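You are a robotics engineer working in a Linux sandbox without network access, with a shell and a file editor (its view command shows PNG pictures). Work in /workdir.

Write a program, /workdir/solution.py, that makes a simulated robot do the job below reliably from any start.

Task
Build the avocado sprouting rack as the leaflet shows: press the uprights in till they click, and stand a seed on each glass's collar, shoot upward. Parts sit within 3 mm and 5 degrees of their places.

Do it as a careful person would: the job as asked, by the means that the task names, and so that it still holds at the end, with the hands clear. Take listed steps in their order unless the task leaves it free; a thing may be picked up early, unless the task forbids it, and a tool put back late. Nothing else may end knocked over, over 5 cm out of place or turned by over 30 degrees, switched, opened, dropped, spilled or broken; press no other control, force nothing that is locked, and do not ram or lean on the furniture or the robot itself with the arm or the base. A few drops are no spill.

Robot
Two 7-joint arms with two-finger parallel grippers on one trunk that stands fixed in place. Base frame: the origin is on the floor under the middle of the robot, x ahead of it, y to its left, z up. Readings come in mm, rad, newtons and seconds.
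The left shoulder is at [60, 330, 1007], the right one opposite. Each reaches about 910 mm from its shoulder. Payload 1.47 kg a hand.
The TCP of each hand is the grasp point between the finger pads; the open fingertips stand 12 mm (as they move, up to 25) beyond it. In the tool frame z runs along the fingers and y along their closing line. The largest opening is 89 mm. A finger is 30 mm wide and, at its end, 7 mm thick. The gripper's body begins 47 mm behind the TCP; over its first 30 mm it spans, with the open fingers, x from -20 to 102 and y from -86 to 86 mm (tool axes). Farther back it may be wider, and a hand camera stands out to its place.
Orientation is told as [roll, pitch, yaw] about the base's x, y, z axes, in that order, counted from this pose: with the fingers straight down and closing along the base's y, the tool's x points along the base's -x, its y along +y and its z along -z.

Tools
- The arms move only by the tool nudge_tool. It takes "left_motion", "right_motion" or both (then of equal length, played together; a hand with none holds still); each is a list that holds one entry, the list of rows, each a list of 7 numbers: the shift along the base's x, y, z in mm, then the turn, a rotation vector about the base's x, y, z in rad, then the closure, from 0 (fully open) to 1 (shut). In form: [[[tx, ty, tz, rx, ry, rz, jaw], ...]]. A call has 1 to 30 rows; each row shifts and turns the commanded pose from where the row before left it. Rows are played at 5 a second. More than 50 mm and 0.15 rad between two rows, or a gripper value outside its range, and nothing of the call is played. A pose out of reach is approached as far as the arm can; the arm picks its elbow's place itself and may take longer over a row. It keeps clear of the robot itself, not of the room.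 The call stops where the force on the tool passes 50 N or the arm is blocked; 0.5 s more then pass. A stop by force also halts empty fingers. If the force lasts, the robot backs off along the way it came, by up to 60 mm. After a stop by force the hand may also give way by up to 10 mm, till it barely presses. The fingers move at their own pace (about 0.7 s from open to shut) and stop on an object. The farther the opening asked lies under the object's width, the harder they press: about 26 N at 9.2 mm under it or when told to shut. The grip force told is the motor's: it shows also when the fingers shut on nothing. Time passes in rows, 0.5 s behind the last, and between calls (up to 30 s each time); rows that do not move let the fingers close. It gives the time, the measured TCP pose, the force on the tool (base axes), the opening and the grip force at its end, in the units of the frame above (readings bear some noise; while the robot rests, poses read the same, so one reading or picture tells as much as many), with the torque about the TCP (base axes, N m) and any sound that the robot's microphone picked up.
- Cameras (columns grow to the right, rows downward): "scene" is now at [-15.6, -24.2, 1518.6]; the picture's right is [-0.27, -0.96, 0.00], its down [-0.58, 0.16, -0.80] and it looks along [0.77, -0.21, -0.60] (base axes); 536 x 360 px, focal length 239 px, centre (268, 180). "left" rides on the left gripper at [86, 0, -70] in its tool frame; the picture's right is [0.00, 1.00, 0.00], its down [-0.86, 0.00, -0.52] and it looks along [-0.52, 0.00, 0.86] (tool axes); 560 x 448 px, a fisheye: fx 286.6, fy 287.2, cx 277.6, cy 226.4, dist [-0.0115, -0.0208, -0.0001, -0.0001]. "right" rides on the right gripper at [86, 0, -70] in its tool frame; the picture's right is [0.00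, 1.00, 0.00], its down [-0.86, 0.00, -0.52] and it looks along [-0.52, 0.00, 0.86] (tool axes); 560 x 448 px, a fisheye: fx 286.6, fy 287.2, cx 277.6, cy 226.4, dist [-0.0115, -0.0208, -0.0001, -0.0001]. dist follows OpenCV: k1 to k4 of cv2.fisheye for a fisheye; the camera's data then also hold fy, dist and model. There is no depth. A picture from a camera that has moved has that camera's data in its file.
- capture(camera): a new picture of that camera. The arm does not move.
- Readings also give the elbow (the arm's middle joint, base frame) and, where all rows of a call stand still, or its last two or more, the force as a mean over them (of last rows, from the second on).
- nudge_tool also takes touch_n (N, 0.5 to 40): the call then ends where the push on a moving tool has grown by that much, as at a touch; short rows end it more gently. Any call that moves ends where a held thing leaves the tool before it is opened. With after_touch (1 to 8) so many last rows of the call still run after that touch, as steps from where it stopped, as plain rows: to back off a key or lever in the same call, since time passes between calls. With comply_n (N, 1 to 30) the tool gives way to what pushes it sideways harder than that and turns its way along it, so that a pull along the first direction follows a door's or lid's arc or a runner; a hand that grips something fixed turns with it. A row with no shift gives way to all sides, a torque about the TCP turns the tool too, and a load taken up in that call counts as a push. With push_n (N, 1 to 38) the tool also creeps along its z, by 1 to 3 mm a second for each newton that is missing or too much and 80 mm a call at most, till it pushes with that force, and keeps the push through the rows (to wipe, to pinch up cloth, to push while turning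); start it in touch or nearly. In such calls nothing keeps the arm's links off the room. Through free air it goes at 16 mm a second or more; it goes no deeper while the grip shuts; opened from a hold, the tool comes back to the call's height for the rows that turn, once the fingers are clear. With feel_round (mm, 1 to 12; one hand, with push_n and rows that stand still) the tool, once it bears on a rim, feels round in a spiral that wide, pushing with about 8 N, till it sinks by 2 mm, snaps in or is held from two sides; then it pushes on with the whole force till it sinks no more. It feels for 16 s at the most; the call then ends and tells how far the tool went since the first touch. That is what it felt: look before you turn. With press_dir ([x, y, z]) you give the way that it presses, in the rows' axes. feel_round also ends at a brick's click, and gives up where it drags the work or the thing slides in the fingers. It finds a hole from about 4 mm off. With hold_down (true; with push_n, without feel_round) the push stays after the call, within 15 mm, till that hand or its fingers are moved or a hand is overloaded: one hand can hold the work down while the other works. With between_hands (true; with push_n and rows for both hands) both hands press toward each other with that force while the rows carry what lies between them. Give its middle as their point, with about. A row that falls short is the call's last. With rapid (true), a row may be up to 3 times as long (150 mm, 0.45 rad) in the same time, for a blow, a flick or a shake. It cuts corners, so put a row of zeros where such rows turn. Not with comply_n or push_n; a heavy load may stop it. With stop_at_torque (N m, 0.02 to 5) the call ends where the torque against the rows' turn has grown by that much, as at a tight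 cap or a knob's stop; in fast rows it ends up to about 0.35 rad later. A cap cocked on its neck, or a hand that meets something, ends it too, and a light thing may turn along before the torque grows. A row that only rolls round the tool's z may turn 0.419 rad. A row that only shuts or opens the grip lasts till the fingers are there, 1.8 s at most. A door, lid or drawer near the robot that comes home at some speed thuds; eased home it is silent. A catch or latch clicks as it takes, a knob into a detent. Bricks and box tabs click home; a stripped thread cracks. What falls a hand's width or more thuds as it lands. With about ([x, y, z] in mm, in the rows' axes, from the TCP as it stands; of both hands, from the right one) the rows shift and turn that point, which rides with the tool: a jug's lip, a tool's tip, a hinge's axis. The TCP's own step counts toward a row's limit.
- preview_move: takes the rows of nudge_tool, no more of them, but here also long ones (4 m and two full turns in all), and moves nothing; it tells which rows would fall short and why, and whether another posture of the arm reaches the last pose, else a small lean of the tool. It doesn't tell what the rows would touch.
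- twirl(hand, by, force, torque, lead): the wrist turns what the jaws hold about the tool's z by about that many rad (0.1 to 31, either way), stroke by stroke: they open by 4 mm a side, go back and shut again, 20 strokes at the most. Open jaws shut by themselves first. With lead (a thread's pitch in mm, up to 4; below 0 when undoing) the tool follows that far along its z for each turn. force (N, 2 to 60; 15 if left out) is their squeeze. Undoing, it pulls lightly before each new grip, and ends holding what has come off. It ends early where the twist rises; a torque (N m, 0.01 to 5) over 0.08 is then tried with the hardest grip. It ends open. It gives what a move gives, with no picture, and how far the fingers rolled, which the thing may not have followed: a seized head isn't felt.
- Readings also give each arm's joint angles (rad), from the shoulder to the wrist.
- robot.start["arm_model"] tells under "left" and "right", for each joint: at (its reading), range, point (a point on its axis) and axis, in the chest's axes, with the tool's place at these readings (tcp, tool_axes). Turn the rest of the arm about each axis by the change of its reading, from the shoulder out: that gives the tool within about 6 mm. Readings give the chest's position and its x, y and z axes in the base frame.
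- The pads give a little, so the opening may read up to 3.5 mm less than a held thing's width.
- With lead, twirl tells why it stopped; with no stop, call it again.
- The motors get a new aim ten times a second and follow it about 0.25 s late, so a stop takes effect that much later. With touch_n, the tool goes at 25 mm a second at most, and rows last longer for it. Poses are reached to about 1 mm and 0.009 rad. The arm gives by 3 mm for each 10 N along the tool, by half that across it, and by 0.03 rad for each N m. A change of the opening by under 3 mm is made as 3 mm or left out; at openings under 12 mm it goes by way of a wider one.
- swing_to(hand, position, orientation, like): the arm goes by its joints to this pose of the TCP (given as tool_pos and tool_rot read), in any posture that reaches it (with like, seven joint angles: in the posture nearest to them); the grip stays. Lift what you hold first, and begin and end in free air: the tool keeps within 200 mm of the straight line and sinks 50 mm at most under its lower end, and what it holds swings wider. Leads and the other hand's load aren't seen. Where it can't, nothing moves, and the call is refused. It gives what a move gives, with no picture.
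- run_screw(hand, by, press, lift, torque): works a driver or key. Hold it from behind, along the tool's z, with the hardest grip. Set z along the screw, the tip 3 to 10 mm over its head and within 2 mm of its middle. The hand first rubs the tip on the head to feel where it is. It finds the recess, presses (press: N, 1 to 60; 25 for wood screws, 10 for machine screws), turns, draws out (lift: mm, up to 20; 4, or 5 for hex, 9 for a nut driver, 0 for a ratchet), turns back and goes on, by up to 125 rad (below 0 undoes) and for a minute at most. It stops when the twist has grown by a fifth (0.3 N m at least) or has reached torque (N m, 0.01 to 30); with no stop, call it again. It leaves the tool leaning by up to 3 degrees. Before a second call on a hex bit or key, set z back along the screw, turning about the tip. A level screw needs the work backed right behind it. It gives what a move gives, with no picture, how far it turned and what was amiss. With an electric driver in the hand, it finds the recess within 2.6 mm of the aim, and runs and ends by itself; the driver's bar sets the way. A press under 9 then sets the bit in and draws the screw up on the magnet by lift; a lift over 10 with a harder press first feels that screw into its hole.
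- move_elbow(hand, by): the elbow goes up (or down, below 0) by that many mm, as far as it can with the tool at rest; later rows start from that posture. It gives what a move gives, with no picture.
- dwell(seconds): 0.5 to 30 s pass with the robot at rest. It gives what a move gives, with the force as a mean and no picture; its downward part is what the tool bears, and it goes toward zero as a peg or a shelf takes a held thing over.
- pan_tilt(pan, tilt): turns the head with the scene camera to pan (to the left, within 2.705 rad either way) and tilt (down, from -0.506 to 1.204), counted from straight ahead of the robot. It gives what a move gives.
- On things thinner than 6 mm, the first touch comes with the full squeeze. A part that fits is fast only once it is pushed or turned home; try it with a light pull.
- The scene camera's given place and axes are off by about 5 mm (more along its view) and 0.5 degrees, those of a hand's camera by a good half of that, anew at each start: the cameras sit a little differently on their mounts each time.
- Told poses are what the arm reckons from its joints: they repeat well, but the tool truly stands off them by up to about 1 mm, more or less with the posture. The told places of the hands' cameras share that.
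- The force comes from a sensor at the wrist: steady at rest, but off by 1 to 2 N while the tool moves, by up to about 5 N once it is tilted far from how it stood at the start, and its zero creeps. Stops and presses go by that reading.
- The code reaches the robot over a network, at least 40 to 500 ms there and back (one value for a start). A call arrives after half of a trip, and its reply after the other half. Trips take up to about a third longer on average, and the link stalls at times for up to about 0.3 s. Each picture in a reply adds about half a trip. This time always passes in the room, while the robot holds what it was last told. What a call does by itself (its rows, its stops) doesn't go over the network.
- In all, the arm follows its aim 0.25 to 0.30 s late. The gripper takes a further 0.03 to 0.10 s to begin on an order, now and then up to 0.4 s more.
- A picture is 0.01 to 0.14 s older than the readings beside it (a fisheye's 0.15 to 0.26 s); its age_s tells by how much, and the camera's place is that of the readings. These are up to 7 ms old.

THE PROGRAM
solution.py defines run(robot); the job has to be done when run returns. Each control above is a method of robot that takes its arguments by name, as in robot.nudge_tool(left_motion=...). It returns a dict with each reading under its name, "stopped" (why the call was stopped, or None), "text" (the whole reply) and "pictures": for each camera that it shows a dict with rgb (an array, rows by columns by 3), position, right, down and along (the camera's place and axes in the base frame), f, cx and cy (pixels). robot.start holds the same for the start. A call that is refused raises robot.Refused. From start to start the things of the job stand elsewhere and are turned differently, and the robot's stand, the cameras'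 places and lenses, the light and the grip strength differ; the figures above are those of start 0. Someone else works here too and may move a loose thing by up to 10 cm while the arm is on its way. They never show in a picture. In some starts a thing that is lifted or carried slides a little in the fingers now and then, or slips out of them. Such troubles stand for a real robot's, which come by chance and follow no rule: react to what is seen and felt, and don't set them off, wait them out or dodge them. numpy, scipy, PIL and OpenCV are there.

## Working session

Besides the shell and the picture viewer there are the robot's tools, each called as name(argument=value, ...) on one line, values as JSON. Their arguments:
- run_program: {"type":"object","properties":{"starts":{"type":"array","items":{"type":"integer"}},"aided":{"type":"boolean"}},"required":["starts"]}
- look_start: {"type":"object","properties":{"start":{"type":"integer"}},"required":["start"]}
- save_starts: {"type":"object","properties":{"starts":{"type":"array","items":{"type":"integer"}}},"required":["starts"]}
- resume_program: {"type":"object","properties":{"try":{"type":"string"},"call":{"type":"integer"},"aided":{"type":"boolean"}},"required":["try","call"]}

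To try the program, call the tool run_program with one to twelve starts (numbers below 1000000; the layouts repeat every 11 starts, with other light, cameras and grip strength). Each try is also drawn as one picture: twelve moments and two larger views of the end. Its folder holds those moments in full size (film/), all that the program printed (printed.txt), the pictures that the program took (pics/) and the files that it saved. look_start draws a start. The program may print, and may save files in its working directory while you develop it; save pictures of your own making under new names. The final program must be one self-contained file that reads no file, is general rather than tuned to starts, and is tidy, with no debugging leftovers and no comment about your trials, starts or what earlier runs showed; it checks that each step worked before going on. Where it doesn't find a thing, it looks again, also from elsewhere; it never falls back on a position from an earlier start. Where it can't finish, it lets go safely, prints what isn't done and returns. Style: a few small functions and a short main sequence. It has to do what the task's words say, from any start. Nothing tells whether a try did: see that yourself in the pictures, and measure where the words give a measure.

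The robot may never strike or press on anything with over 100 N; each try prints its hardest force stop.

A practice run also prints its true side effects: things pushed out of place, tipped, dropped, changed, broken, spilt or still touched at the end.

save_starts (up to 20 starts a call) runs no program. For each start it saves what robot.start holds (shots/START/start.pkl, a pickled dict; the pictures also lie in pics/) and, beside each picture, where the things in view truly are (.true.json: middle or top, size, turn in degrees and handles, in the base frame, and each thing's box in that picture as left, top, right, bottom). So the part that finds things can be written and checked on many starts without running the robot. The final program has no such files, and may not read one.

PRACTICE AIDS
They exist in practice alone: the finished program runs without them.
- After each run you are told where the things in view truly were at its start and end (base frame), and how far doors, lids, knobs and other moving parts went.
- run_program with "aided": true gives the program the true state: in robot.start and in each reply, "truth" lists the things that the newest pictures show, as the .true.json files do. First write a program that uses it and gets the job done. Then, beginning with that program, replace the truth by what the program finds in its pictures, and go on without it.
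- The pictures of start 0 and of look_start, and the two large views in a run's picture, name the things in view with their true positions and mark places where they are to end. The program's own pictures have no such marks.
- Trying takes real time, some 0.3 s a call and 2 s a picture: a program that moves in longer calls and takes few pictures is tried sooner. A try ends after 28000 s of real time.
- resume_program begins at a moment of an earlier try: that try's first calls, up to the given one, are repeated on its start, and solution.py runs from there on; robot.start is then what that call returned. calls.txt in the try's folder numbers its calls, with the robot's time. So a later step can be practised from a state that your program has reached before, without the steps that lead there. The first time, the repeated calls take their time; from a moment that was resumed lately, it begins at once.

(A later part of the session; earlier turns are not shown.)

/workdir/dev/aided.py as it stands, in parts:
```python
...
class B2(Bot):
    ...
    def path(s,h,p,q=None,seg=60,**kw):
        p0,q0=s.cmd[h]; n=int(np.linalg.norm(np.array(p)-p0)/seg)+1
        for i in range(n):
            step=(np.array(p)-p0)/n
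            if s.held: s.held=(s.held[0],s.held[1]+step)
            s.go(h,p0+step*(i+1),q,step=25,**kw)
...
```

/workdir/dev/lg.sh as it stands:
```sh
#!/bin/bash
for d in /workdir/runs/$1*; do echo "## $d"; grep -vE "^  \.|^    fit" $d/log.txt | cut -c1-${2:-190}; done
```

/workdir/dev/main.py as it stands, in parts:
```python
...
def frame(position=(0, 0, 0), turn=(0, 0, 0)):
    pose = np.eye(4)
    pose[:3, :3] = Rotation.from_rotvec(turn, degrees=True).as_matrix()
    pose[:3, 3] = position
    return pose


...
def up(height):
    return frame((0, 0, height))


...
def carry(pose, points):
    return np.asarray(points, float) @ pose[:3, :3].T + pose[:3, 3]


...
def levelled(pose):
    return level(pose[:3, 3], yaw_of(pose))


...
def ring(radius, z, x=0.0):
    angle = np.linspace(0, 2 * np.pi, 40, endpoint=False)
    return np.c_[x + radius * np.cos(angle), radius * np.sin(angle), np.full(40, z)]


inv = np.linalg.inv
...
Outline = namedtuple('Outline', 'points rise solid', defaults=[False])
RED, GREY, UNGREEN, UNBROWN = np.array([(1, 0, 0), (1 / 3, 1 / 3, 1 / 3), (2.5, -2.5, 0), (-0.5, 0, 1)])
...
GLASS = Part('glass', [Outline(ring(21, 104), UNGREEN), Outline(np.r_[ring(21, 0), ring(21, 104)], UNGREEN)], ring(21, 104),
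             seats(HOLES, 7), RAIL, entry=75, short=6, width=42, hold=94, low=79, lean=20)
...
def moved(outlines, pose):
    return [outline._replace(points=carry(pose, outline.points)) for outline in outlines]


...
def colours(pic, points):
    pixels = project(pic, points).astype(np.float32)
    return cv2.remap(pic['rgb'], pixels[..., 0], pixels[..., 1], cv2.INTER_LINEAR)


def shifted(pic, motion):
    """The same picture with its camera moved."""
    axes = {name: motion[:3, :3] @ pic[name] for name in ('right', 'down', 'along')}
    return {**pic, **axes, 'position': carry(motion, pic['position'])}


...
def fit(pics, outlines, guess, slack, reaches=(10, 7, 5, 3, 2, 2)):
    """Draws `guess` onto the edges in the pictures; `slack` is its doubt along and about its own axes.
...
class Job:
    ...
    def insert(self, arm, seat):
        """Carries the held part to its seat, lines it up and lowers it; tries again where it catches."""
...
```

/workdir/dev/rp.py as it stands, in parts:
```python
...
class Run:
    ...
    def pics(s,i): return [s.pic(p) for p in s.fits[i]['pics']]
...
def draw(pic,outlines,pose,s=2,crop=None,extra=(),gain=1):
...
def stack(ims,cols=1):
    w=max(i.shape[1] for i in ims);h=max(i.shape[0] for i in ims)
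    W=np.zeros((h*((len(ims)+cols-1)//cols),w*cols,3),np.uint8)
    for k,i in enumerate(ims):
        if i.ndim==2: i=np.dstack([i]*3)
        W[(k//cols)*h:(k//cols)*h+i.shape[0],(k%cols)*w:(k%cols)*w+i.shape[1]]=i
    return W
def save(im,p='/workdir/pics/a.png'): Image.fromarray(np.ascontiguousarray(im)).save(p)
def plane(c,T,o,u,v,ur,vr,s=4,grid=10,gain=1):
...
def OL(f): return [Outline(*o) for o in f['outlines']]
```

```bash
cd /workdir && dev/lg.sh 018
```

```text
## /workdir/runs/018_start1
BEARINGS left [ 2.7  2.9 -1.5] [705.7 -75.9 754.1] [ 0.   0.  93.2] err [0.7 1.1 0.1] tilt 0.0/0 true [705.0, -77.0, 764.0] yaw -87.0
BEARINGS right [0.4 0.1 1. ] [704.8 -75.5 753.3] [ 0.   0.  93.4] err [-0.2  1.5 -0.7] tilt 0.0/0 true [705.0, -77.0, 764.0] yaw -87.0
SURVEY upright [array([586. , 230. , 758.7]), array([589.6, 165.9, 758.9])]
SURVEY rail [array([596.2, -82. , 754.2])]
SURVEY glass [array([763.1, 248.3, 752.4]), array([767.8, 167.9, 752.5]), array([682.8, 243.6, 752.6]), array([687.9, 163.3, 753.8])]
SURVEY collar [array([ 608.4, -316.5,  754.4]), array([ 695.1, -396.4,  753.9]), array([ 689.9, -311.5,  753.8]), array([ 613.6, -401. ,  754.3])]
SURVEY seed [array([ 763.5, -307.3,  752.4]), array([ 835.9, -373.2,  752.4]), array([ 831.8, -303.2,  752.3]), array([ 768. , -377.1,  752.5])]
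=== upright seat [-150.    0.    8.] call 16
PLAN right lean 10 take [589.6 165.9 758.9] 4 put 3
PICK upright err [-1.6  0.2 -2.6] tilt 0.0/0 true [590.0, 165.0, 801.0] yaw -86.0
MEASURE upright 0.68 err [0.2 0.3 0.7] tilt 0.2/0  | slid [1.7 0.  2.7] [-0.  -0.2  0.1] | rack 0.93 err [-0.8  1.5 -0.2] 
LOWER True 11.2 [ 0.1 -1.  -0.8] err [0.5 0.1 0.5] tilt 0.2/0 true [712.0, -226.0, 813.0] yaw -87.0
MEASURE upright 0.69 err [-0.4  0.   0.9] tilt 0.2/0  | slid [-0.5 -0.1  0.3] [ 0.   0.1 -0. ] | rack 0.92 err [-1.2  1.3 -0.1] 
LOWER True 2.4 [-0.1 -1.1  0.3] err [-0.4  0.3  0.8] tilt 0.2/0 true [713.0, -226.0, 804.0] yaw -87.0
SEATED upright 0.98 [-0.4  0.2 -1.9] [ 0.2 -0.7 -0.1] err [-0.8  0.6 -0.6] tilt 0.0/0 true [713.0, -226.0, 803.0] yaw -87.0
=== upright seat [150.   0.   8.] call 46
PLAN left lean 14 take [586.  230.  758.7] 2 put 3
PICK upright err [-1.2 -0.6 -2.4] tilt 0.0/0 true [586.0, 230.0, 801.0] yaw -87.0
MEASURE upright 0.43 err [1.3 0.2 2. ] tilt 1.3/0  | slid [2.8 0.1 4.4] [0.1 1.1 0.1] | rack 0.95 err [0.4 0.  0.2] 
LOWER True 3.7 [ 0.2 -0.9  0.6] err [1.3 0.1 2.4] tilt 0.3/1 true [696.0, 74.0, 804.0] yaw -87.0
SEATED upright 0.76 [-0.7 -0.  -0.9] [ 0.2 -0.4 -0.2] err [-0.   0.8 -0.3] tilt 0.0/0 true [697.0, 73.0, 803.0] yaw -87.0
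=== rail seat [ 0.  0. 70.] call 72
PLAN right lean 16 take [596.2 -82.  754.2] 93 put 93
PICK rail err [ 0.5 -0.2 -0.9] tilt 0.0/0 true [592.0, -83.0, 760.0] yaw -87.0
MEASURE rail 0.56 err [-2.3  0.3 -0.6] tilt 0.1/0  | slid [0.3 2.4 0.2] [-0.   0.1  0.4] | rack 0.94 err [-3.9 -0.  -1.2] 
LOWER True 0.5 [0.5 0.4 0.7] err [-2.4 -0.  -0.7] tilt 0.1/0 true [704.0, -76.0, 830.0] yaw -87.0
SEATED rail 0.56 [-0.   0.3  1. ] [-0.1  0.1  0.1] err [-2.9 -0.  -1.2] tilt 0.0/0 true [704.0, -76.0, 830.0] yaw -87.0
=== glass seat [-105.    0.    7.] call 87
PLAN left lean 38 take [682.8 243.6 752.6] -10 put -37
PICK glass err [-0.6  0.7 -0.1] tilt 0.0/0 true [683.0, 243.0, 806.0] yaw -87.0
MEASURE glass 1.00 err [-0.5  1.6 -0.7] tilt 0.6/0  | slid [-0.3 -0.5 -0.1] [ 0.   0.7 -0. ] | rack 0.83 err [-0.8  1.1  0.4] 
LOWER True 0.1 [ 0.4 -0.8  0.4] err [-0.9  1.3 -0.5] tilt 0.3/0 true [709.0, -181.0, 814.0] yaw -114.0
SEATED glass 1.00 [ 0.2 -0.4  0.3] [ 0.2  0.  -0. ] err [0.  1.3 0.4] tilt 0.0/0 true [709.0, -181.0, 813.0] yaw -114.0
=== glass seat [-35.   0.   7.] call 103
PLAN left lean 28 take [763.1 248.3 752.4] -10 put -37
PICK glass err [-0.4  0.6  0.1] tilt 0.0/0 true [763.0, 247.0, 806.0] yaw -87.0
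MEASURE glass 0.48 err [-0.1  1.  -0.4] tilt 0.2/0  | slid [-0.8  0.2 -0.6] [ 0.1 -0.3 -0. ] | rack 0.87 err [-0.3  1.3  0.2] 
LOWER True 0.3 [ 0.6 -1.4  0.2] err [-0.3  0.9 -0.4] tilt 0.3/1 true [706.0, -111.0, 814.0] yaw -114.0
SEATED glass 0.97 [ 0.1 -0.9  0.7] [ 0. -0. -0.] err [0.7 1.4 0.2] tilt 0.0/0 true [705.0, -111.0, 813.0] yaw -114.0
=== glass seat [35.  0.  7.] call 117
PLAN left lean 20 take [767.8 167.9 752.5] -10 put -37
PICK glass err [-0.2  0.3  0. ] tilt 0.0/0 true [767.0, 167.0, 806.0] yaw -87.0
MEASURE glass 0.64 err [-5.6  4.6 -3. ] tilt 4.8/0  | slid [-2.4 -0.  -3.1] [-0.2  4.9  0. ] | rack 0.61 err [0.3 1.5 0.9] 
LOWER True 70.4 [ 0.8 -1.3  0.5] err [-5.2  4.2 -3.7] tilt 0.2/5 true [708.0, -44.0, 888.0] yaw -114.0
MEASURE glass 0.80 err [-16.2  11.9  -8.2] tilt 13.7/4  | slid [-3.6 -0.5 -6.1] [-0.2 13.7  0.1] | rack 0.67 err [0.5 1.3 0.3] 
LOWER True 64.4 [ 0.5 -0.7  0.7] err [-13.9  10.6 -12.3] tilt 0.2/18 true [717.0, -50.0, 890.0] yaw -115.0
MEASURE glass 0.89 err [ 0.   0.9 -0. ] tilt 18.1/18  | slid [ 3.5  0.3 10.7] [  0.4 -18.    0.2] | rack 0.77 err [-0.4  0.8  0.5] 
LOWER True 0.2 [ 0.9 -1.1  0.1] err [ 0.1  0.7 -0.3] tilt 0.3/0 true [702.0, -41.0, 814.0] yaw -114.0
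SEATED glass 1.00 [0.2 0.  0.1] [0.2 0.  0. ] err [-0.4  0.8  0.5] tilt 0.0/0 true [702.0, -41.0, 813.0] yaw -114.0
=== glass seat [105.   0.   7.] call 141
PLAN left lean 20 take [687.9 163.3 753.8] -10 put -57
PICK glass err [-0.  -0.   0.4] tilt 0.0/0 true [687.0, 163.0, 806.0] yaw -87.0
MEASURE glass 0.58 err [ 2.  -1.2  2. ] tilt 3.1/1  | slid [0.3 0.9 2.1] [ 0.5 -2.9 -0. ] | rack 0.87 err [ 0.7  2.  -0.6] 
LOWER True 77.6 [ 0.4 -0.8 -0.1] err [ 2.2 -1.1  1.9] tilt 0.2/3 true [697.0, 32.0, 888.0] yaw -134.0
MEASURE glass 0.53 err [ 4.3 -3.4  4.3] tilt 1.6/3  | slid [1.5 0.4 1.9] [ 0.7 -1.5  0. ] | rack 0.90 err [ 0.7  1.9 -1.6] 
LOWER True 80.5 [ 1.2 -1.5  0.2] err [ 4.7 -3.   3.9] tilt 0.6/5 true [694.0, 33.0, 888.0] yaw -133.0
MEASURE glass 0.61 err [0.3 1.5 0.4] tilt 4.6/5  | slid [-2.7 -1.1 -4.1] [-0.8  4.7  0. ] | rack 0.87 err [ 0.6  2.3 -1.9] 
LOWER True 72.0 [ 0.6 -2.   0.3] err [-0.4  0.5  0. ] tilt 0.0/1 true [699.0, 31.0, 883.0] yaw -134.0
MEASURE glass 0.62 err [ 1.7 -1.4  2.3] tilt 2.6/1  | slid [1.  0.5 1.9] [ 0.2 -2.5 -0. ] | rack 0.90 err [ 0.7  2.2 -1.7] 
LOWER True 77.3 [ 1.  -1.7  0.5] err [ 2.6 -1.1  1.6] tilt 0.2/3 true [697.0, 30.0, 887.0] yaw -133.0
MEASURE glass 0.55 err [ 4.3 -3.3  4.5] tilt 1.4/4  | slid [1.6 0.4 2.5] [ 0.8 -1.2  0. ] | rack 0.90 err [ 0.5  2.6 -1.8] 
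LOWER True 80.7 [ 0.9 -1.5  0.4] err [ 4.4 -3.6  3.9] tilt 0.5/6 true [694.0, 34.0, 888.0] yaw -134.0
MEASURE glass 0.67 err [-0.4  1.3  0.7] tilt 6.0/6  | slid [-2.6 -0.7 -4. ] [-0.9  5.9  0.1] | rack 0.88 err [ 0.7  2.8 -1.9] 
LOWER True 10.0 [ 1.  -2.6  0.4] err [0.1 1.2 0.1] tilt 0.1/1 true [700.0, 30.0, 821.0] yaw -134.0
LOWER True 1.1 [ 1.3 -1.2  0.2] err [-0.9  1.3  0.4] tilt 0.1/1 true [689.0, 161.0, 806.0] yaw -87.0
PRINT Looking again: the glass does not go into its place.
SURVEY glass [array([689.6, 161.3, 753.1])]
=== glass seat [105.   0.   7.] call 184
PLAN left lean 20 take [689.6 161.3 753.1] -20 put -57
PICK glass err [0.2 0.5 0.2] tilt 0.0/1 true [688.0, 161.0, 806.0] yaw -87.0
MEASURE glass 0.61 err [ 1.9 -0.6  2.2] tilt 2.2/1  | slid [0.5 0.7 2.1] [ 0.4 -2.3 -0. ] | rack 0.91 err [ 0.4  2.5 -1.3] 
LOWER True 77.7 [ 1.2 -1.1  0.3] err [ 2.2 -0.8  1.4] tilt 0.3/2 true [698.0, 32.0, 888.0] yaw -124.0
MEASURE glass 0.61 err [ 3.6 -2.4  4. ] tilt 1.3/3  | slid [1.1 0.5 1.9] [ 0.8 -1.3  0. ] | rack 0.91 err [ 0.6  2.7 -1.6] 
LOWER True 80.2 [ 1.  -1.3  0.2] err [ 4.  -2.9  3.7] tilt 0.4/5 true [696.0, 34.0, 888.0] yaw -124.0
MEASURE glass 0.50 err [ 6.1 -4.2  6.2] tilt 1.1/5  | slid [1.3 0.5 1.9] [ 0.7 -0.6 -0. ] | rack 0.89 err [ 0.5  1.9 -1.9] 
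LOWER True 82.6 [ 1.1 -1.6  1.6] err [ 6.4 -3.7  5.7] tilt 0.2/6 true [694.0, 36.0, 888.0] yaw -124.0
MEASURE glass 0.62 err [-0.4  1.4 -0.3] tilt 6.2/6  | slid [-3.7 -1.5 -5.5] [-1.3  6.2  0. ] | rack 0.89 err [ 0.5  2.  -2.3] 
LOWER True 3.1 [ 1.2 -1.4 -0.2] err [-0.6  1.8 -0.2] tilt 0.0/1 true [700.0, 29.0, 814.0] yaw -124.0
SEATED glass 1.00 [ 0.7 -1.5  2.8] [ 0.4  0.1 -0. ] err [ 0.9  2.8 -2.3] tilt 0.0/0 true [699.0, 29.0, 813.0] yaw -124.0
=== collar seat [105.   0. 103.] call 213
PLAN right lean 22 take [ 608.4 -316.5  754.4] 0 put 33
PICK collar err [ 0.1  1.  -0.3] tilt 0.0/1 true [608.0, -318.0, 764.0] yaw -87.0
MEASURE collar 0.60 err [-0.5  0.3 -0.6] tilt 1.3/1  | slid [-1.2 -0.4 -0.6] [0.  1.5 0. ] | rack 0.98 err [-0.8  0.5 -2.2] 
LOWER True 2.0 [0.7 0.4 0.8] err [-1.1 -0.1 -0.7] tilt 0.2/1 true [699.0, 29.0, 867.0] yaw -54.0
SEATED collar 0.89 [0.2 0.1 2.6] [-0.3  0.6 -0. ] err [-0.8  0.5 -2.7] tilt 0.0/0 true [699.0, 29.0, 867.0] yaw -54.0
=== collar seat [ 35.   0. 103.] call 227
PLAN right lean 10 take [ 613.6 -401.   754.3] -10 put 53
PICK collar err [ 0.6 -0.2 -1.1] tilt 0.0/0 true [612.0, -402.0, 764.0] yaw -87.0
MEASURE collar 0.70 err [-1.5  0.7 -0.9] tilt 0.5/1  | slid [-1.   0.8 -0.8] [ 0.   0.8 -0. ] | rack 1.00 err [-1.6  0.6 -2.1] 
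LOWER True 1.1 [0.3 0.2 0.8] err [-1.   0.4 -1.5] tilt 0.5/0 true [701.0, -41.0, 867.0] yaw -24.0
SEATED collar 0.77 [-0.6  0.4  0.7] [-0.4  0.7  0. ] err [-0.6  0.6 -2.6] tilt 0.0/0 true [701.0, -41.0, 867.0] yaw -24.0
=== collar seat [-35.   0. 103.] call 240
PLAN right lean 10 take [ 695.1 -396.4  753.9] 0 put 53
PICK collar err [ 0.4  0.5 -0.1] tilt 0.0/0 true [694.0, -398.0, 763.0] yaw -87.0
MEASURE collar 0.67 err [-1.3  0.2 -1.6] tilt 1.1/0  | slid [-1.   0.7 -0.8] [-0.  1. -0.] | rack 0.98 err [-1.2  0.3 -2. ] 
LOWER True 1.1 [0.  0.2 0. ] err [-1.4  0.6 -1.4] tilt 0.2/0 true [705.0, -112.0, 867.0] yaw -34.0
SEATED collar 0.82 [-0.2 -0.   1.5] [-0.2  0.2 -0. ] err [-1.2  1.3 -2.5] tilt 0.0/0 true [705.0, -112.0, 867.0] yaw -34.0
=== collar seat [-105.    0.  103.] call 253
PLAN right lean 10 take [ 689.9 -311.5  753.8] 50 put 53
PICK collar err [ 0.2 -0.2 -1.1] tilt 0.0/0 true [688.0, -312.0, 764.0] yaw -86.0
MEASURE collar 0.55 err [0.1 0.9 2.3] tilt 0.6/0  | slid [1.1 1.1 2.3] [-0.   0.6 -0. ] | rack 0.92 err [-1.6  0.2 -1.8] 
LOWER True 4.2 [0.  0.4 0.5] err [-0.3  1.7  1.9] tilt 0.0/1 true [708.0, -182.0, 867.0] yaw -82.0
MEASURE collar 0.50 err [-0.6  2.   2.9] tilt 0.2/1  | slid [0.4 0.3 1.3] [ 0.  -0.1 -0. ] | rack 0.94 err [-1.4  0.4 -1.7] 
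LOWER True 5.6 [0.4 0.2 1.2] err [-0.6  1.9  3.4] tilt 0.2/1 true [709.0, -182.0, 867.0] yaw -83.0
MEASURE collar 0.58 err [-0.6  1.   0.4] tilt 1.2/1  | slid [-1.  0. -3.] [ 0.   1.5 -0. ] | rack 1.00 err [-1.7  1.1 -1.6] 
LOWER True 2.3 [0.  0.  0.6] err [-1.1  0.7  0.2] tilt 0.2/1 true [710.0, -180.0, 867.0] yaw -83.0
SEATED collar 0.55 [ 0.6 -0.2  2.1] [ 0.3  1.8 -0. ] err [-1.7  0.1 -2.1] tilt 0.0/0 true [710.0, -180.0, 867.0] yaw -83.0
=== seed seat [105.   0. 109.] call 276
PLAN right lean 16 take [ 768.  -377.1  752.5] 0 put 43
PICK seed err [-0.6 -1.7 -3.2] tilt 0.0/2 true [767.0, -377.0, 785.0] yaw -37.0
MEASURE seed 0.87 err [-0.3 -0.2 -2.6] tilt 1.1/1  | slid [0.4 2.3 0.9] [-0.1 -1.1 -0. ] | rack 0.90 err [-1.   0.2 -2. ] 
LOWER True 9.5 [0.  0.3 0.9] err [-0.2 -0.  -2. ] tilt 0.4/2 true [699.0, 30.0, 904.0] yaw 6.0
SEATED seed 0.76 [ 5.4  0.8 10.2] [-0.3 -0.4 -0. ] err [-1.  -0.8 -1.5] tilt 0.0/0 true [699.0, 30.0, 894.0] yaw 7.0
=== seed seat [ 35.   0. 109.] call 289
PLAN right lean 10 take [ 763.5 -307.3  752.4] -30 put 3
PICK seed err [-0.5 -0.9 -2.6] tilt 0.0/0 true [764.0, -308.0, 785.0] yaw -86.0
MEASURE seed 0.94 err [ 1.6 -0.4 -1.3] tilt 3.0/0  | slid [1.  0.5 1.1] [-0.  3.  0.] | rack 0.96 err [ 0.5  0.7 -1.7] 
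LOWER True 10.3 [0.  0.  0.7] err [ 1.4 -0.1 -1.9] tilt 0.3/3 true [701.0, -40.0, 905.0] yaw -53.0
SEATED seed 0.72 [ 5.8  1.1 10.5] [-0.2 -0.8 -0. ] err [ 0.5 -0.3 -1.2] tilt 0.0/0 true [701.0, -40.0, 894.0] yaw -48.0
=== seed seat [-35.   0. 109.] call 302
PLAN right lean 20 take [ 831.8 -303.2  752.3] 0 put 43
PICK seed err [-0.3  0.3 -3.2] tilt 0.0/0 true [831.0, -305.0, 785.0] yaw 13.0
MEASURE seed 0.97 err [-0.4  0.9 -1.2] tilt 0.6/0  | slid [0.6 0.9 1.7] [-0.   0.6 -0. ] | rack 0.93 err [-0.6  1.6 -1.5] 
LOWER True 9.9 [0.3 0.4 0.4] err [-0.2  1.1 -1.1] tilt 0.3/1 true [705.0, -111.0, 904.0] yaw 56.0
SEATED seed 0.82 [ 5.1 -0.  13.4] [-0.   0.5  0. ] err [-1.6  1.6 -1. ] tilt 0.0/0 true [706.0, -112.0, 894.0] yaw 59.0
=== seed seat [-105.    0.  109.] call 315
PLAN right lean 22 take [ 835.9 -373.2  752.4] 0 put 43
PICK seed err [-0.6 -1.1 -3.1] tilt 0.0/0 true [835.0, -374.0, 785.0] yaw 63.0
MEASURE seed 0.87 err [-0.8  0.8 -1.9] tilt 1.1/1  | slid [0.8 1.6 1.2] [-0.   0.8 -0. ] | rack 0.90 err [-1.2  0.8 -1.3] 
LOWER True 10.7 [0.3 0.5 0.9] err [-0.2  0.9 -2.1] tilt 0.2/1 true [709.0, -180.0, 906.0] yaw 106.0
SEATED seed 0.90 [ 4.5  0.4 12.6] [-0.   0.2  0. ] err [-0.2 -0.2 -0.8] tilt 0.0/0 true [709.0, -179.0, 894.0] yaw 106.0
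PRINT The rack is built.
```

View /workdir/runs/018_start1/film.png

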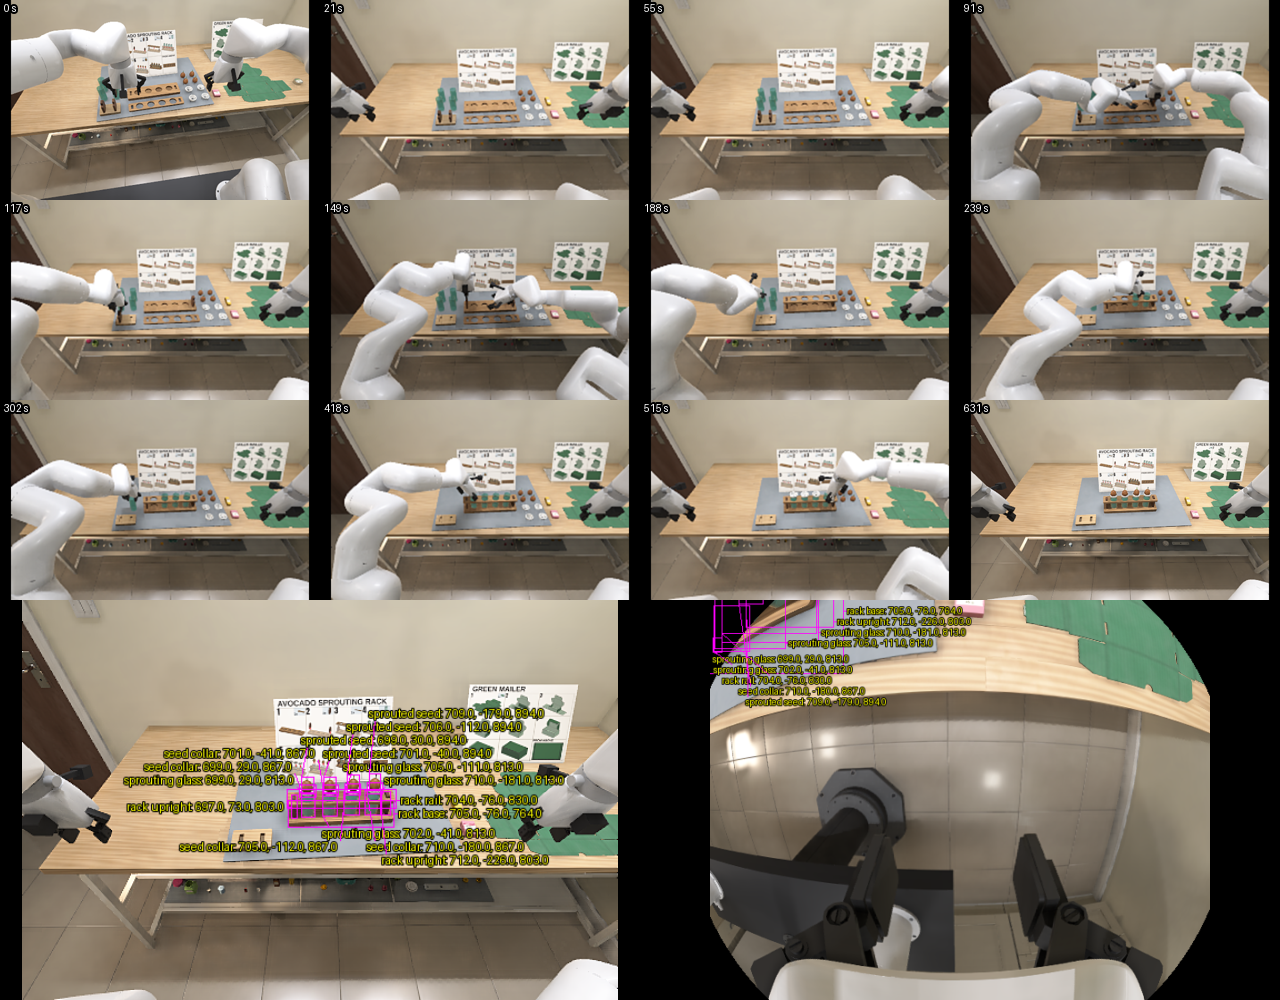

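```bash
cd /workdir && python3 - <<'E'
import sys; sys.path.insert(0,'/workdir/dev')
from rp import *
R=Run('018')
ims=[]
idx=[i for i,f in enumerate(R.fits) if f['who']=='measure' and f['part']=='glass'][::4]
print(idx)
for i in idx[:8]:
    f=R.fits[i]; ims.append(draw(R.pics(i)[0],OL(f),f['result'][0],2,(195,140,365,400),gain=1.2))
save(stack(ims,4))
E
```

```text
[37, 45, 53, 58, 63, 71, 76, 81, 86, 91, 96, 103, 108, 113, 118]
```

View /workdir/pics/a.png

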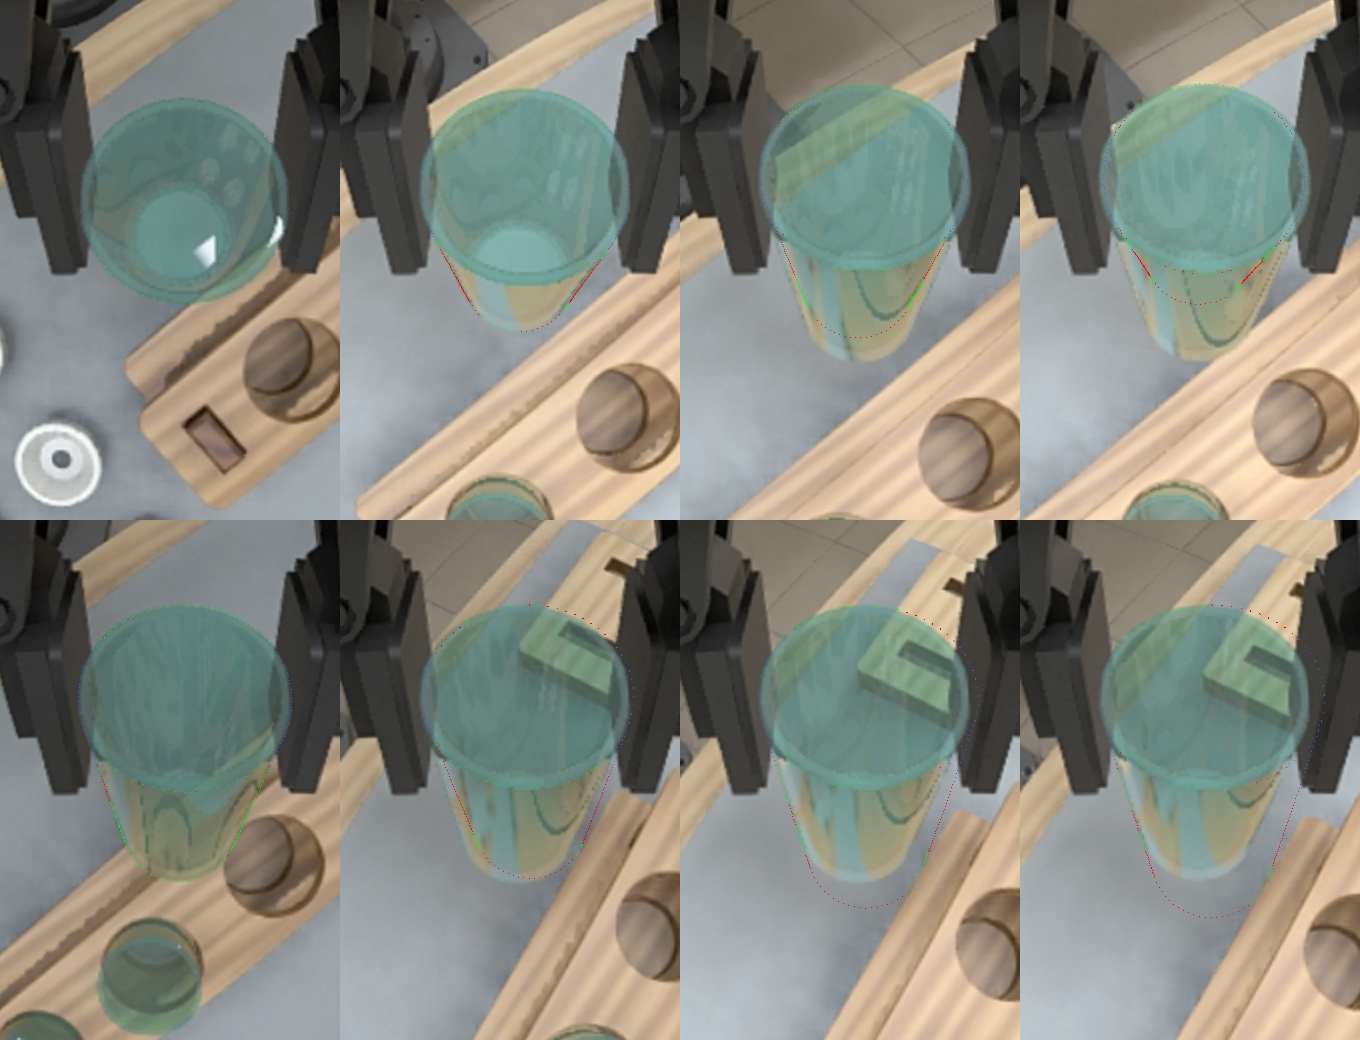

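```bash
cd /workdir && cat > /tmp/floor.py <<'E'
import sys; sys.path.insert(0,'/workdir/dev')
from rp import *
R=Run('018')
ims=[]
print([(i,f['who']) for i,f in enumerate(R.fits) if f['part']=='glass'][:18])
for i in [34,35,37,41,42,43,45,49]:
    f=R.fits[i]; p=R.pics(i)[0]
    g=f['guess']@up(-94) if f['who']=='measure' else f['guess']
    T,sh=fit([p],GLASS.marks,g,(4,4,4,.01,.01,.01),(5,3,2,2))
    ims.append(plane(p,T,(0,0,4),(0,-1,0),(1,0,0),(-28,28),(-28,28),6,grid=0,gain=1.0))
    im=ims[-1]
    for r in (18,):
        for a in np.linspace(0,6.283,40): cv2.circle(im,(int((28+r*np.cos(a))*6),int((28+r*np.sin(a))*6)),1,(255,0,0),-1)
    ang=np.radians(np.arange(120,240,6))
    prof=[colours(p,carry(T,np.c_[r*np.cos(ang),r*np.sin(ang),0*ang+4])[None]).mean((0,1)) for r in np.arange(14,25,1.)]
    print(i,f['who'],' '.join('%d/%d/%d'%tuple(c) for c in prof))
save(stack(ims,4))
E
python3 /tmp/floor.py
```

```text
[(34, 'pick'), (35, 'pick'), (36, 'sight_rack'), (37, 'measure'), (38, 'measure'), (39, 'measure'), (40, 'measure'), (41, 'check_seated'), (42, 'pick'), (43, 'pick'), (44, 'sight_rack'), (45, 'measure'), (46, 'measure'), (47, 'measure'), (48, 'measure'), (49, 'check_seated'), (50, 'pick'), (51, 'pick')]
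34 pick 120/153/150 120/152/149 113/145/142 105/136/133 100/133/129 96/131/126 93/130/124 89/124/119 88/123/117 89/123/117 89/123/117
35 pick 114/146/142 114/145/142 109/139/136 101/130/127 96/127/123 91/125/120 89/124/118 84/119/113 84/117/111 84/117/111 84/117/111
37 measure 86/126/121 86/126/121 82/120/115 78/114/108 77/110/104 75/105/99 75/102/97 73/100/94 73/99/94 72/99/94 73/100/94
41 check_seated 77/93/89 76/89/84 70/79/73 67/73/65 70/75/66 77/82/72 77/82/70 74/77/64 74/76/61 75/78/62 76/79/63
42 pick 89/112/107 90/112/107 84/106/100 76/98/93 74/98/92 74/100/94 72/100/93 68/95/88 68/93/87 69/94/88 69/94/88
43 pick 94/119/114 96/120/114 91/115/109 82/105/100 80/105/99 79/108/102 77/107/100 73/100/94 73/100/93 73/100/93 73/100/94
45 measure 113/163/157 114/163/158 111/160/154 105/152/145 101/145/138 98/139/131 97/135/126 93/128/119 91/127/118 90/126/118 90/127/119
49 check_seated 86/104/99 85/101/96 79/91/85 75/85/77 80/90/80 85/96/85 83/92/80 79/84/71 81/85/69 86/90/73 89/96/77
```

View /workdir/pics/a.png

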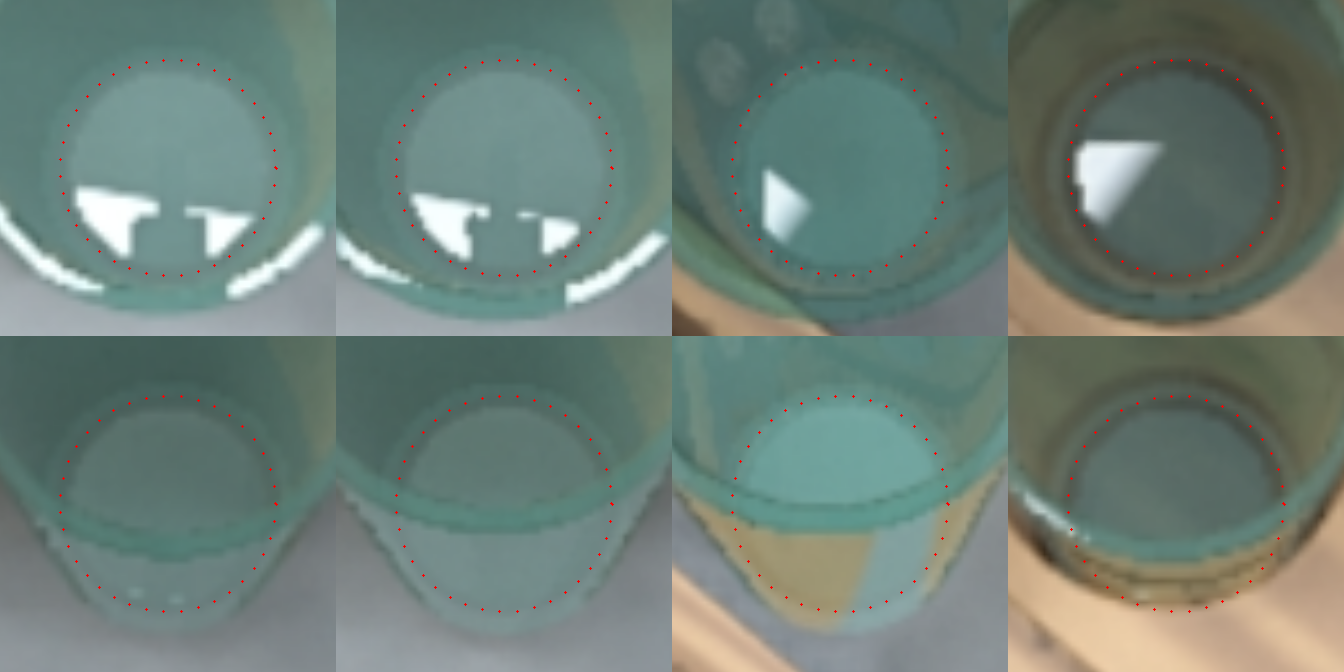

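```bash
cd /workdir && cat > /tmp/g2.py <<'E'
import sys; sys.path.insert(0,'/workdir/dev')
from rp import *
def fixm(p,d=(1.55,0,-1.4)):
    x=-0.86*p['down']-0.52*p['along']; z=-0.52*p['down']+0.86*p['along']
    return shifted(p,frame(d[0]*x+d[2]*z))
rim=Outline(ring(21,104),UNGREEN); floor=Outline(ring(16.3,4),-np.array([0,1,1.])); inner=Outline(ring(19,104),-UNGREEN)
pivot=up(94)
for run in ('017','018'):
  R=Run(run)
  idx=[i for i,f in enumerate(R.fits) if f['who']=='measure' and f['part']=='glass'][::4]
  for i in idx[:17]:
    f=R.fits[i]; p=R.pics(i)[0]
    if run=='017': p=fixm(p)
    held=f['guess']@inv(pivot)
    t=min([t for t in f['truth'] if 'glass' in t['name']],key=lambda t:np.linalg.norm(t['centre']-carry(held,(0,0,52))))
    out=[]
    for ol in ([rim],[rim,floor]):
        guesses=[held@pivot@frame((0,0,-d),(0,a,0)) for d,a in ((0,0),(6,0),(6,6),(6,-6))]
        fits=[fit([p],moved(ol,inv(pivot)),g,(4,.4,5,.3,5,.4)) for g in guesses]
        r,sh=max(fits,key=lambda x:x[1]); r=r@inv(pivot)
        e=(carry(r,(0,0,52))-t['centre'])@held[:3,:3]
        out.append(f"{e} tilt {Rotation.from_matrix((inv(levelled(held))@r)[:3,:3]).as_rotvec(degrees=True)[1]:5.1f} sh {sh:.2f} |")
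    lean=np.degrees(np.arccos(-(-0.52*p['down']+0.86*p['along'])[2]))
    print(run,i,f'lean {lean:.0f} true tilt',t['tilt'],*out)
E
python3 /tmp/g2.py
```

```text
017 51 lean 28 true tilt 1 [ 0.2  0.2 -0.7] tilt  -0.1 sh 0.97 | [-1.4 -0.1 -1.5] tilt   1.5 sh 0.71 |
017 56 lean 27 true tilt 1 [ 0.6  0.1 -0.5] tilt   0.1 sh 1.00 | [-0.2 -0.1 -0.9] tilt   0.9 sh 0.81 |
017 65 lean 24 true tilt 1 [-0.8  0.6  0.1] tilt  -0.5 sh 0.97 | [-3.7  0.6 -1.5] tilt   2.0 sh 0.63 |
017 70 lean 21 true tilt 2 [-3.9  0.8 -1.4] tilt   4.7 sh 0.95 | [2.4 0.8 2. ] tilt  -0.7 sh 0.61 |
017 75 lean 19 true tilt 4 [-2.3  0.7 -0.1] tilt   4.9 sh 0.97 | [-1.7  0.5  0.1] tilt   4.4 sh 0.64 |
017 80 lean 17 true tilt 6 [-0.   0.6  0.9] tilt   5.5 sh 1.00 | [-1.7  0.5  0.2] tilt   6.9 sh 0.62 |
017 89 lean 19 true tilt 0 [-1.7 -0.1 -0. ] tilt   0.2 sh 0.88 | [ 2.7 -0.2  2.8] tilt  -3.1 sh 0.57 |
017 94 lean 21 true tilt 2 [-3.2 -0.3 -1.7] tilt   0.1 sh 0.90 | [-2.8 -0.3 -1.5] tilt  -0.2 sh 0.55 |
017 99 lean 21 true tilt 2 [-5.3  0.1 -2.9] tilt   2.3 sh 0.90 | [-2.9  0.2 -1.4] tilt   0.2 sh 0.56 |
017 104 lean 22 true tilt 3 [-1.9 -0.2 -0.4] tilt  -1.4 sh 0.93 | [-2.8 -0.2 -1. ] tilt  -0.6 sh 0.54 |
017 109 lean 21 true tilt 2 [-1.9 -0.6 -1.2] tilt  -0.3 sh 0.93 | [-2.5 -0.6 -1.6] tilt   0.2 sh 0.53 |
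017 114 lean 21 true tilt 2 [-3.7 -0.7 -2. ] tilt   0.4 sh 0.93 | [-3.  -0.5 -1.6] tilt  -0.2 sh 0.53 |
017 119 lean 22 true tilt 2 [-2.9 -0.6 -0.5] tilt  -0.8 sh 0.93 | [-3.5 -0.6 -0.9] tilt  -0.4 sh 0.53 |
017 124 lean 20 true tilt 1 [-6.1 -0.6 -2.3] tilt   3.4 sh 0.89 | [ 2.2 -0.5  2.6] tilt  -3.1 sh 0.62 |
017 129 lean 21 true tilt 2 [-4.3 -1.2 -2.3] tilt   1.5 sh 0.91 | [-3.1 -1.1 -1.6] tilt   0.5 sh 0.56 |
017 134 lean 20 true tilt 1 [-6.4 -1.  -2.9] tilt   4.2 sh 0.92 | [ 2.1 -1.1  2.1] tilt  -2.7 sh 0.60 |
017 139 lean 22 true tilt 2 [-1.9 -0.8 -0.8] tilt  -0.3 sh 0.96 | [-2.4 -0.7 -1.2] tilt   0.1 sh 0.55 |
018 37 lean 38 true tilt 0 [-1.2  1.  -0.7] tilt   0.3 sh 1.00 | [-0.8  0.7 -0.7] tilt  -0.2 sh 0.97 |
018 45 lean 27 true tilt 0 [-0.6  0.7 -0.3] tilt  -0.1 sh 1.00 | [-1.2  0.5 -0.6] tilt   0.4 sh 0.78 |
018 53 lean 19 true tilt 0 [-1.5  0.6  0.2] tilt  -0.0 sh 0.97 | [-2.   0.4 -0.1] tilt   0.4 sh 0.64 |
018 58 lean 24 true tilt 4 [-3.2  0.7 -1.4] tilt  -2.4 sh 1.00 | [-3.2  0.8 -1.4] tilt  -2.3 sh 0.63 |
018 63 lean 38 true tilt 18 [-9.2  0.2 -8.7] tilt  -8.9 sh 0.89 | [-15.    0.3 -12.1] tilt  -2.8 sh 0.40 |
018 71 lean 19 true tilt 1 [-3.7  0.4 -1.5] tilt   1.5 sh 1.00 | [2.1 0.3 2. ] tilt  -3.1 sh 0.61 |
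018 76 lean 16 true tilt 3 [-1.   0.5  0. ] tilt   3.2 sh 0.97 | [-3.8  0.4 -1.3] tilt   5.4 sh 0.63 |
018 81 lean 15 true tilt 5 [1.1 2.1 1.7] tilt   2.8 sh 1.00 | [1.8 2.  2. ] tilt   2.3 sh 0.61 |
018 86 lean 20 true tilt 1 [-1.6  0.2 -0. ] tilt   0.4 sh 1.00 | [2.6 0.3 2.6] tilt  -2.9 sh 0.63 |
018 91 lean 17 true tilt 4 [0.3 0.5 1. ] tilt   2.2 sh 0.99 | [-3.8  0.4 -1. ] tilt   5.5 sh 0.62 |
018 96 lean 16 true tilt 6 [-1.4  1.3  0.5] tilt   5.9 sh 1.00 | [1.6 1.3 2. ] tilt   3.6 sh 0.60 |
018 103 lean 19 true tilt 1 [-2.4  0.7 -0.2] tilt   1.0 sh 0.97 | [2.2 0.6 2.7] tilt  -2.6 sh 0.62 |
018 108 lean 17 true tilt 3 [-0.2  0.6  1. ] tilt   1.9 sh 0.97 | [2.4 0.6 2.5] tilt  -0.1 sh 0.60 |
018 113 lean 16 true tilt 5 [2.3 1.4 2.6] tilt   2.4 sh 1.00 | [2.4 1.3 2.6] tilt   2.3 sh 0.61 |
018 118 lean 15 true tilt 6 [1.3 2.2 1.2] tilt   4.0 sh 0.90 | [1.3 2.  1.2] tilt   3.9 sh 0.53 |
```

```bash
cd /workdir && python3 - <<'E'
import sys; sys.path.insert(0,'/workdir/dev')
from rp import *
R=Run('018')
ims=[]
idx=[(i,f['who']) for i,f in enumerate(R.fits) if f['part']=='seed']
print(idx[:17])
i0=idx[0][0]
for i in [i0,i0+1,i0+3,i0+7,i0+8,i0+9,i0+11,i0+15]:
    f=R.fits[i]; ims.append(draw(R.pics(i)[0],OL(f),f['result'][0],2,(195,140,365,420),gain=1.2))
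save(stack(ims,4))
E
```

```text
[(165, 'pick'), (166, 'pick'), (167, 'sight_rack'), (168, 'measure'), (169, 'measure'), (170, 'measure'), (171, 'measure'), (172, 'check_seated'), (173, 'pick'), (174, 'pick'), (175, 'sight_rack'), (176, 'measure'), (177, 'measure'), (178, 'measure'), (179, 'measure'), (180, 'check_seated'), (181, 'pick')]
```

View /workdir/pics/a.png

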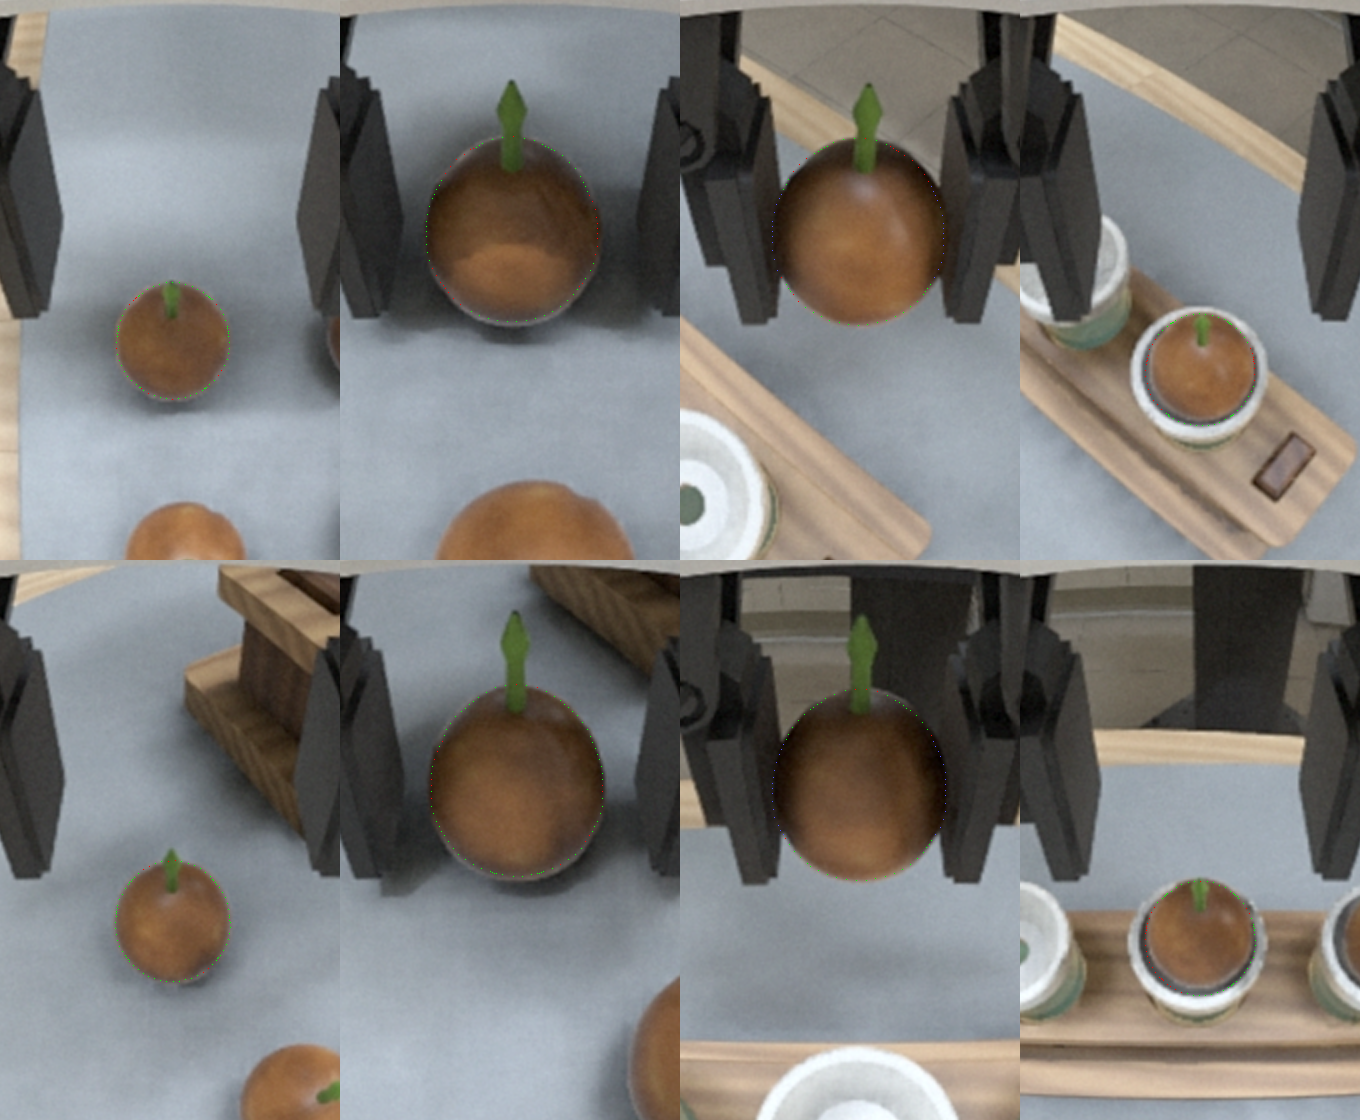

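```bash
cd /workdir && grep -A22 "=== rail" runs/018_start1/log.txt | cut -c1-170; python3 - <<'E'
import sys; sys.path.insert(0,'/workdir/dev')
from rp import *
R=Run('018')
ims=[]
idx=[(i,f['who']) for i,f in enumerate(R.fits) if f['part']=='rail']
print(idx[:17])
i0=idx[0][0]
for i in [i0+1,i0+2,i0+3]:
    f=R.fits[i]; ims.append(draw(R.pics(i)[0],OL(f),f['result'][0],3,(130,0,430,400) if i==i0+2 else (190,0,370,400),gain=1.2))
save(np.hstack(ims))
E
```

```text
=== rail seat [ 0.  0. 70.] call 72
PLAN right lean 16 take [596.2 -82.  754.2] 93 put 93
  .73 153.6 l n3 d[-0.1  0.1  3.6]  -> [708.1, 74.5, 901.9] F[0.0, -0.7, -0.4] w0.0 
  .74 157.9 l n18 d[-308.3  395.5  117.5]  -> [399.1, 470.6, 1019.2] F[0.1, -0.9, -0.3] w60.4 
  .75 160.9 r n10 d[-45.8  -5.5 -65.9]  -> [596.3, -87.8, 799.6] F[0.1, 0.0, -0.2] w76.0 
    fit#26 pick pics [76] share 1.00 moved [-0.7  3.8 -0.9] [-0.  0. -0.]
  .77 162.7 r n3 d[-3.7 -0.9 -6.6]  -> [593.0, -88.8, 793.0] F[0.2, 0.0, -0.2] w76.0 
  .78 164.1 r n3 d[  0.    0.  -14.8] touch -> [593.5, -88.9, 778.7] F[-0.1, -0.2, -0.3] w76.0 
    fit#27 pick pics [79] share 0.99 moved [-0.2 -0.  -0.2] [ 0.   0.1 -0. ]
  .80 166.2 r n1 d[0. 0. 0.]  -> [592.2, -89.0, 778.8] F[-0.4, 0.2, 0.0] w58.0 
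PICK rail err [ 0.5 -0.2 -0.9] tilt 0.0/0 true [592.0, -83.0, 760.0] yaw -87.0
  .81 168.6 r n8 d[ 27.4   2.1 110. ]  -> [619.8, -86.7, 888.9] F[0.1, 0.3, -0.9] w58.0 
    fit#28 sight_rack pics [82] share 0.94 moved [ 0.2  4.3 -1.4] [ 0.  -0.  -0.1]
    fit#29 measure pics [82] share 0.56 moved [0.3 2.4 0.2] [-0.   0.1  0.4]
    fit#30 measure pics [82] share 0.56 moved [0.3 2.4 6.2] [-0.   0.1  0.4]
    fit#31 measure pics [82] share 0.27 moved [-1.   1.4  4. ] [ 0.  -4.4 -0.3]
    fit#32 measure pics [82] share 0.56 moved [1.  2.4 6.1] [-0.   6.1  0.4]
MEASURE rail 0.56 err [-2.3  0.3 -0.6] tilt 0.1/0  | slid [0.3 2.4 0.2] [-0.   0.1  0.4] | rack 0.94 err [-3.9 -0.  -1.2] 
  .83 171.4 r n8 d[ 83.1   4.5 -16.6]  -> [703.3, -82.5, 872.2] F[0.2, 0.1, -1.3] w58.0 
  .84 175.4 r n17 d[  0.   0. -33.] touch -> [703.6, -82.1, 848.7] F[0.5, 0.4, 0.7] w58.0 ['stopped in row 16 (right hand): the force on the tool changed by as much as wa
LOWER True 0.5 [0.5 0.4 0.7] err [-2.4 -0.  -0.7] tilt 0.1/0 true [704.0, -76.0, 830.0] yaw -87.0
  .85 176.6 r n1 d[0. 0. 0.]  -> [703.6, -82.0, 848.6] F[0.1, 0.0, 0.0] w67.6 
  .86 177.9 r n2 d[ 0.  0. 31.]  -> [703.1, -82.1, 879.6] F[-0.2, 0.3, -0.4] w67.6 
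[(26, 'pick'), (27, 'pick'), (28, 'sight_rack'), (29, 'measure'), (30, 'measure'), (31, 'measure'), (32, 'measure'), (33, 'check_seated')]
```

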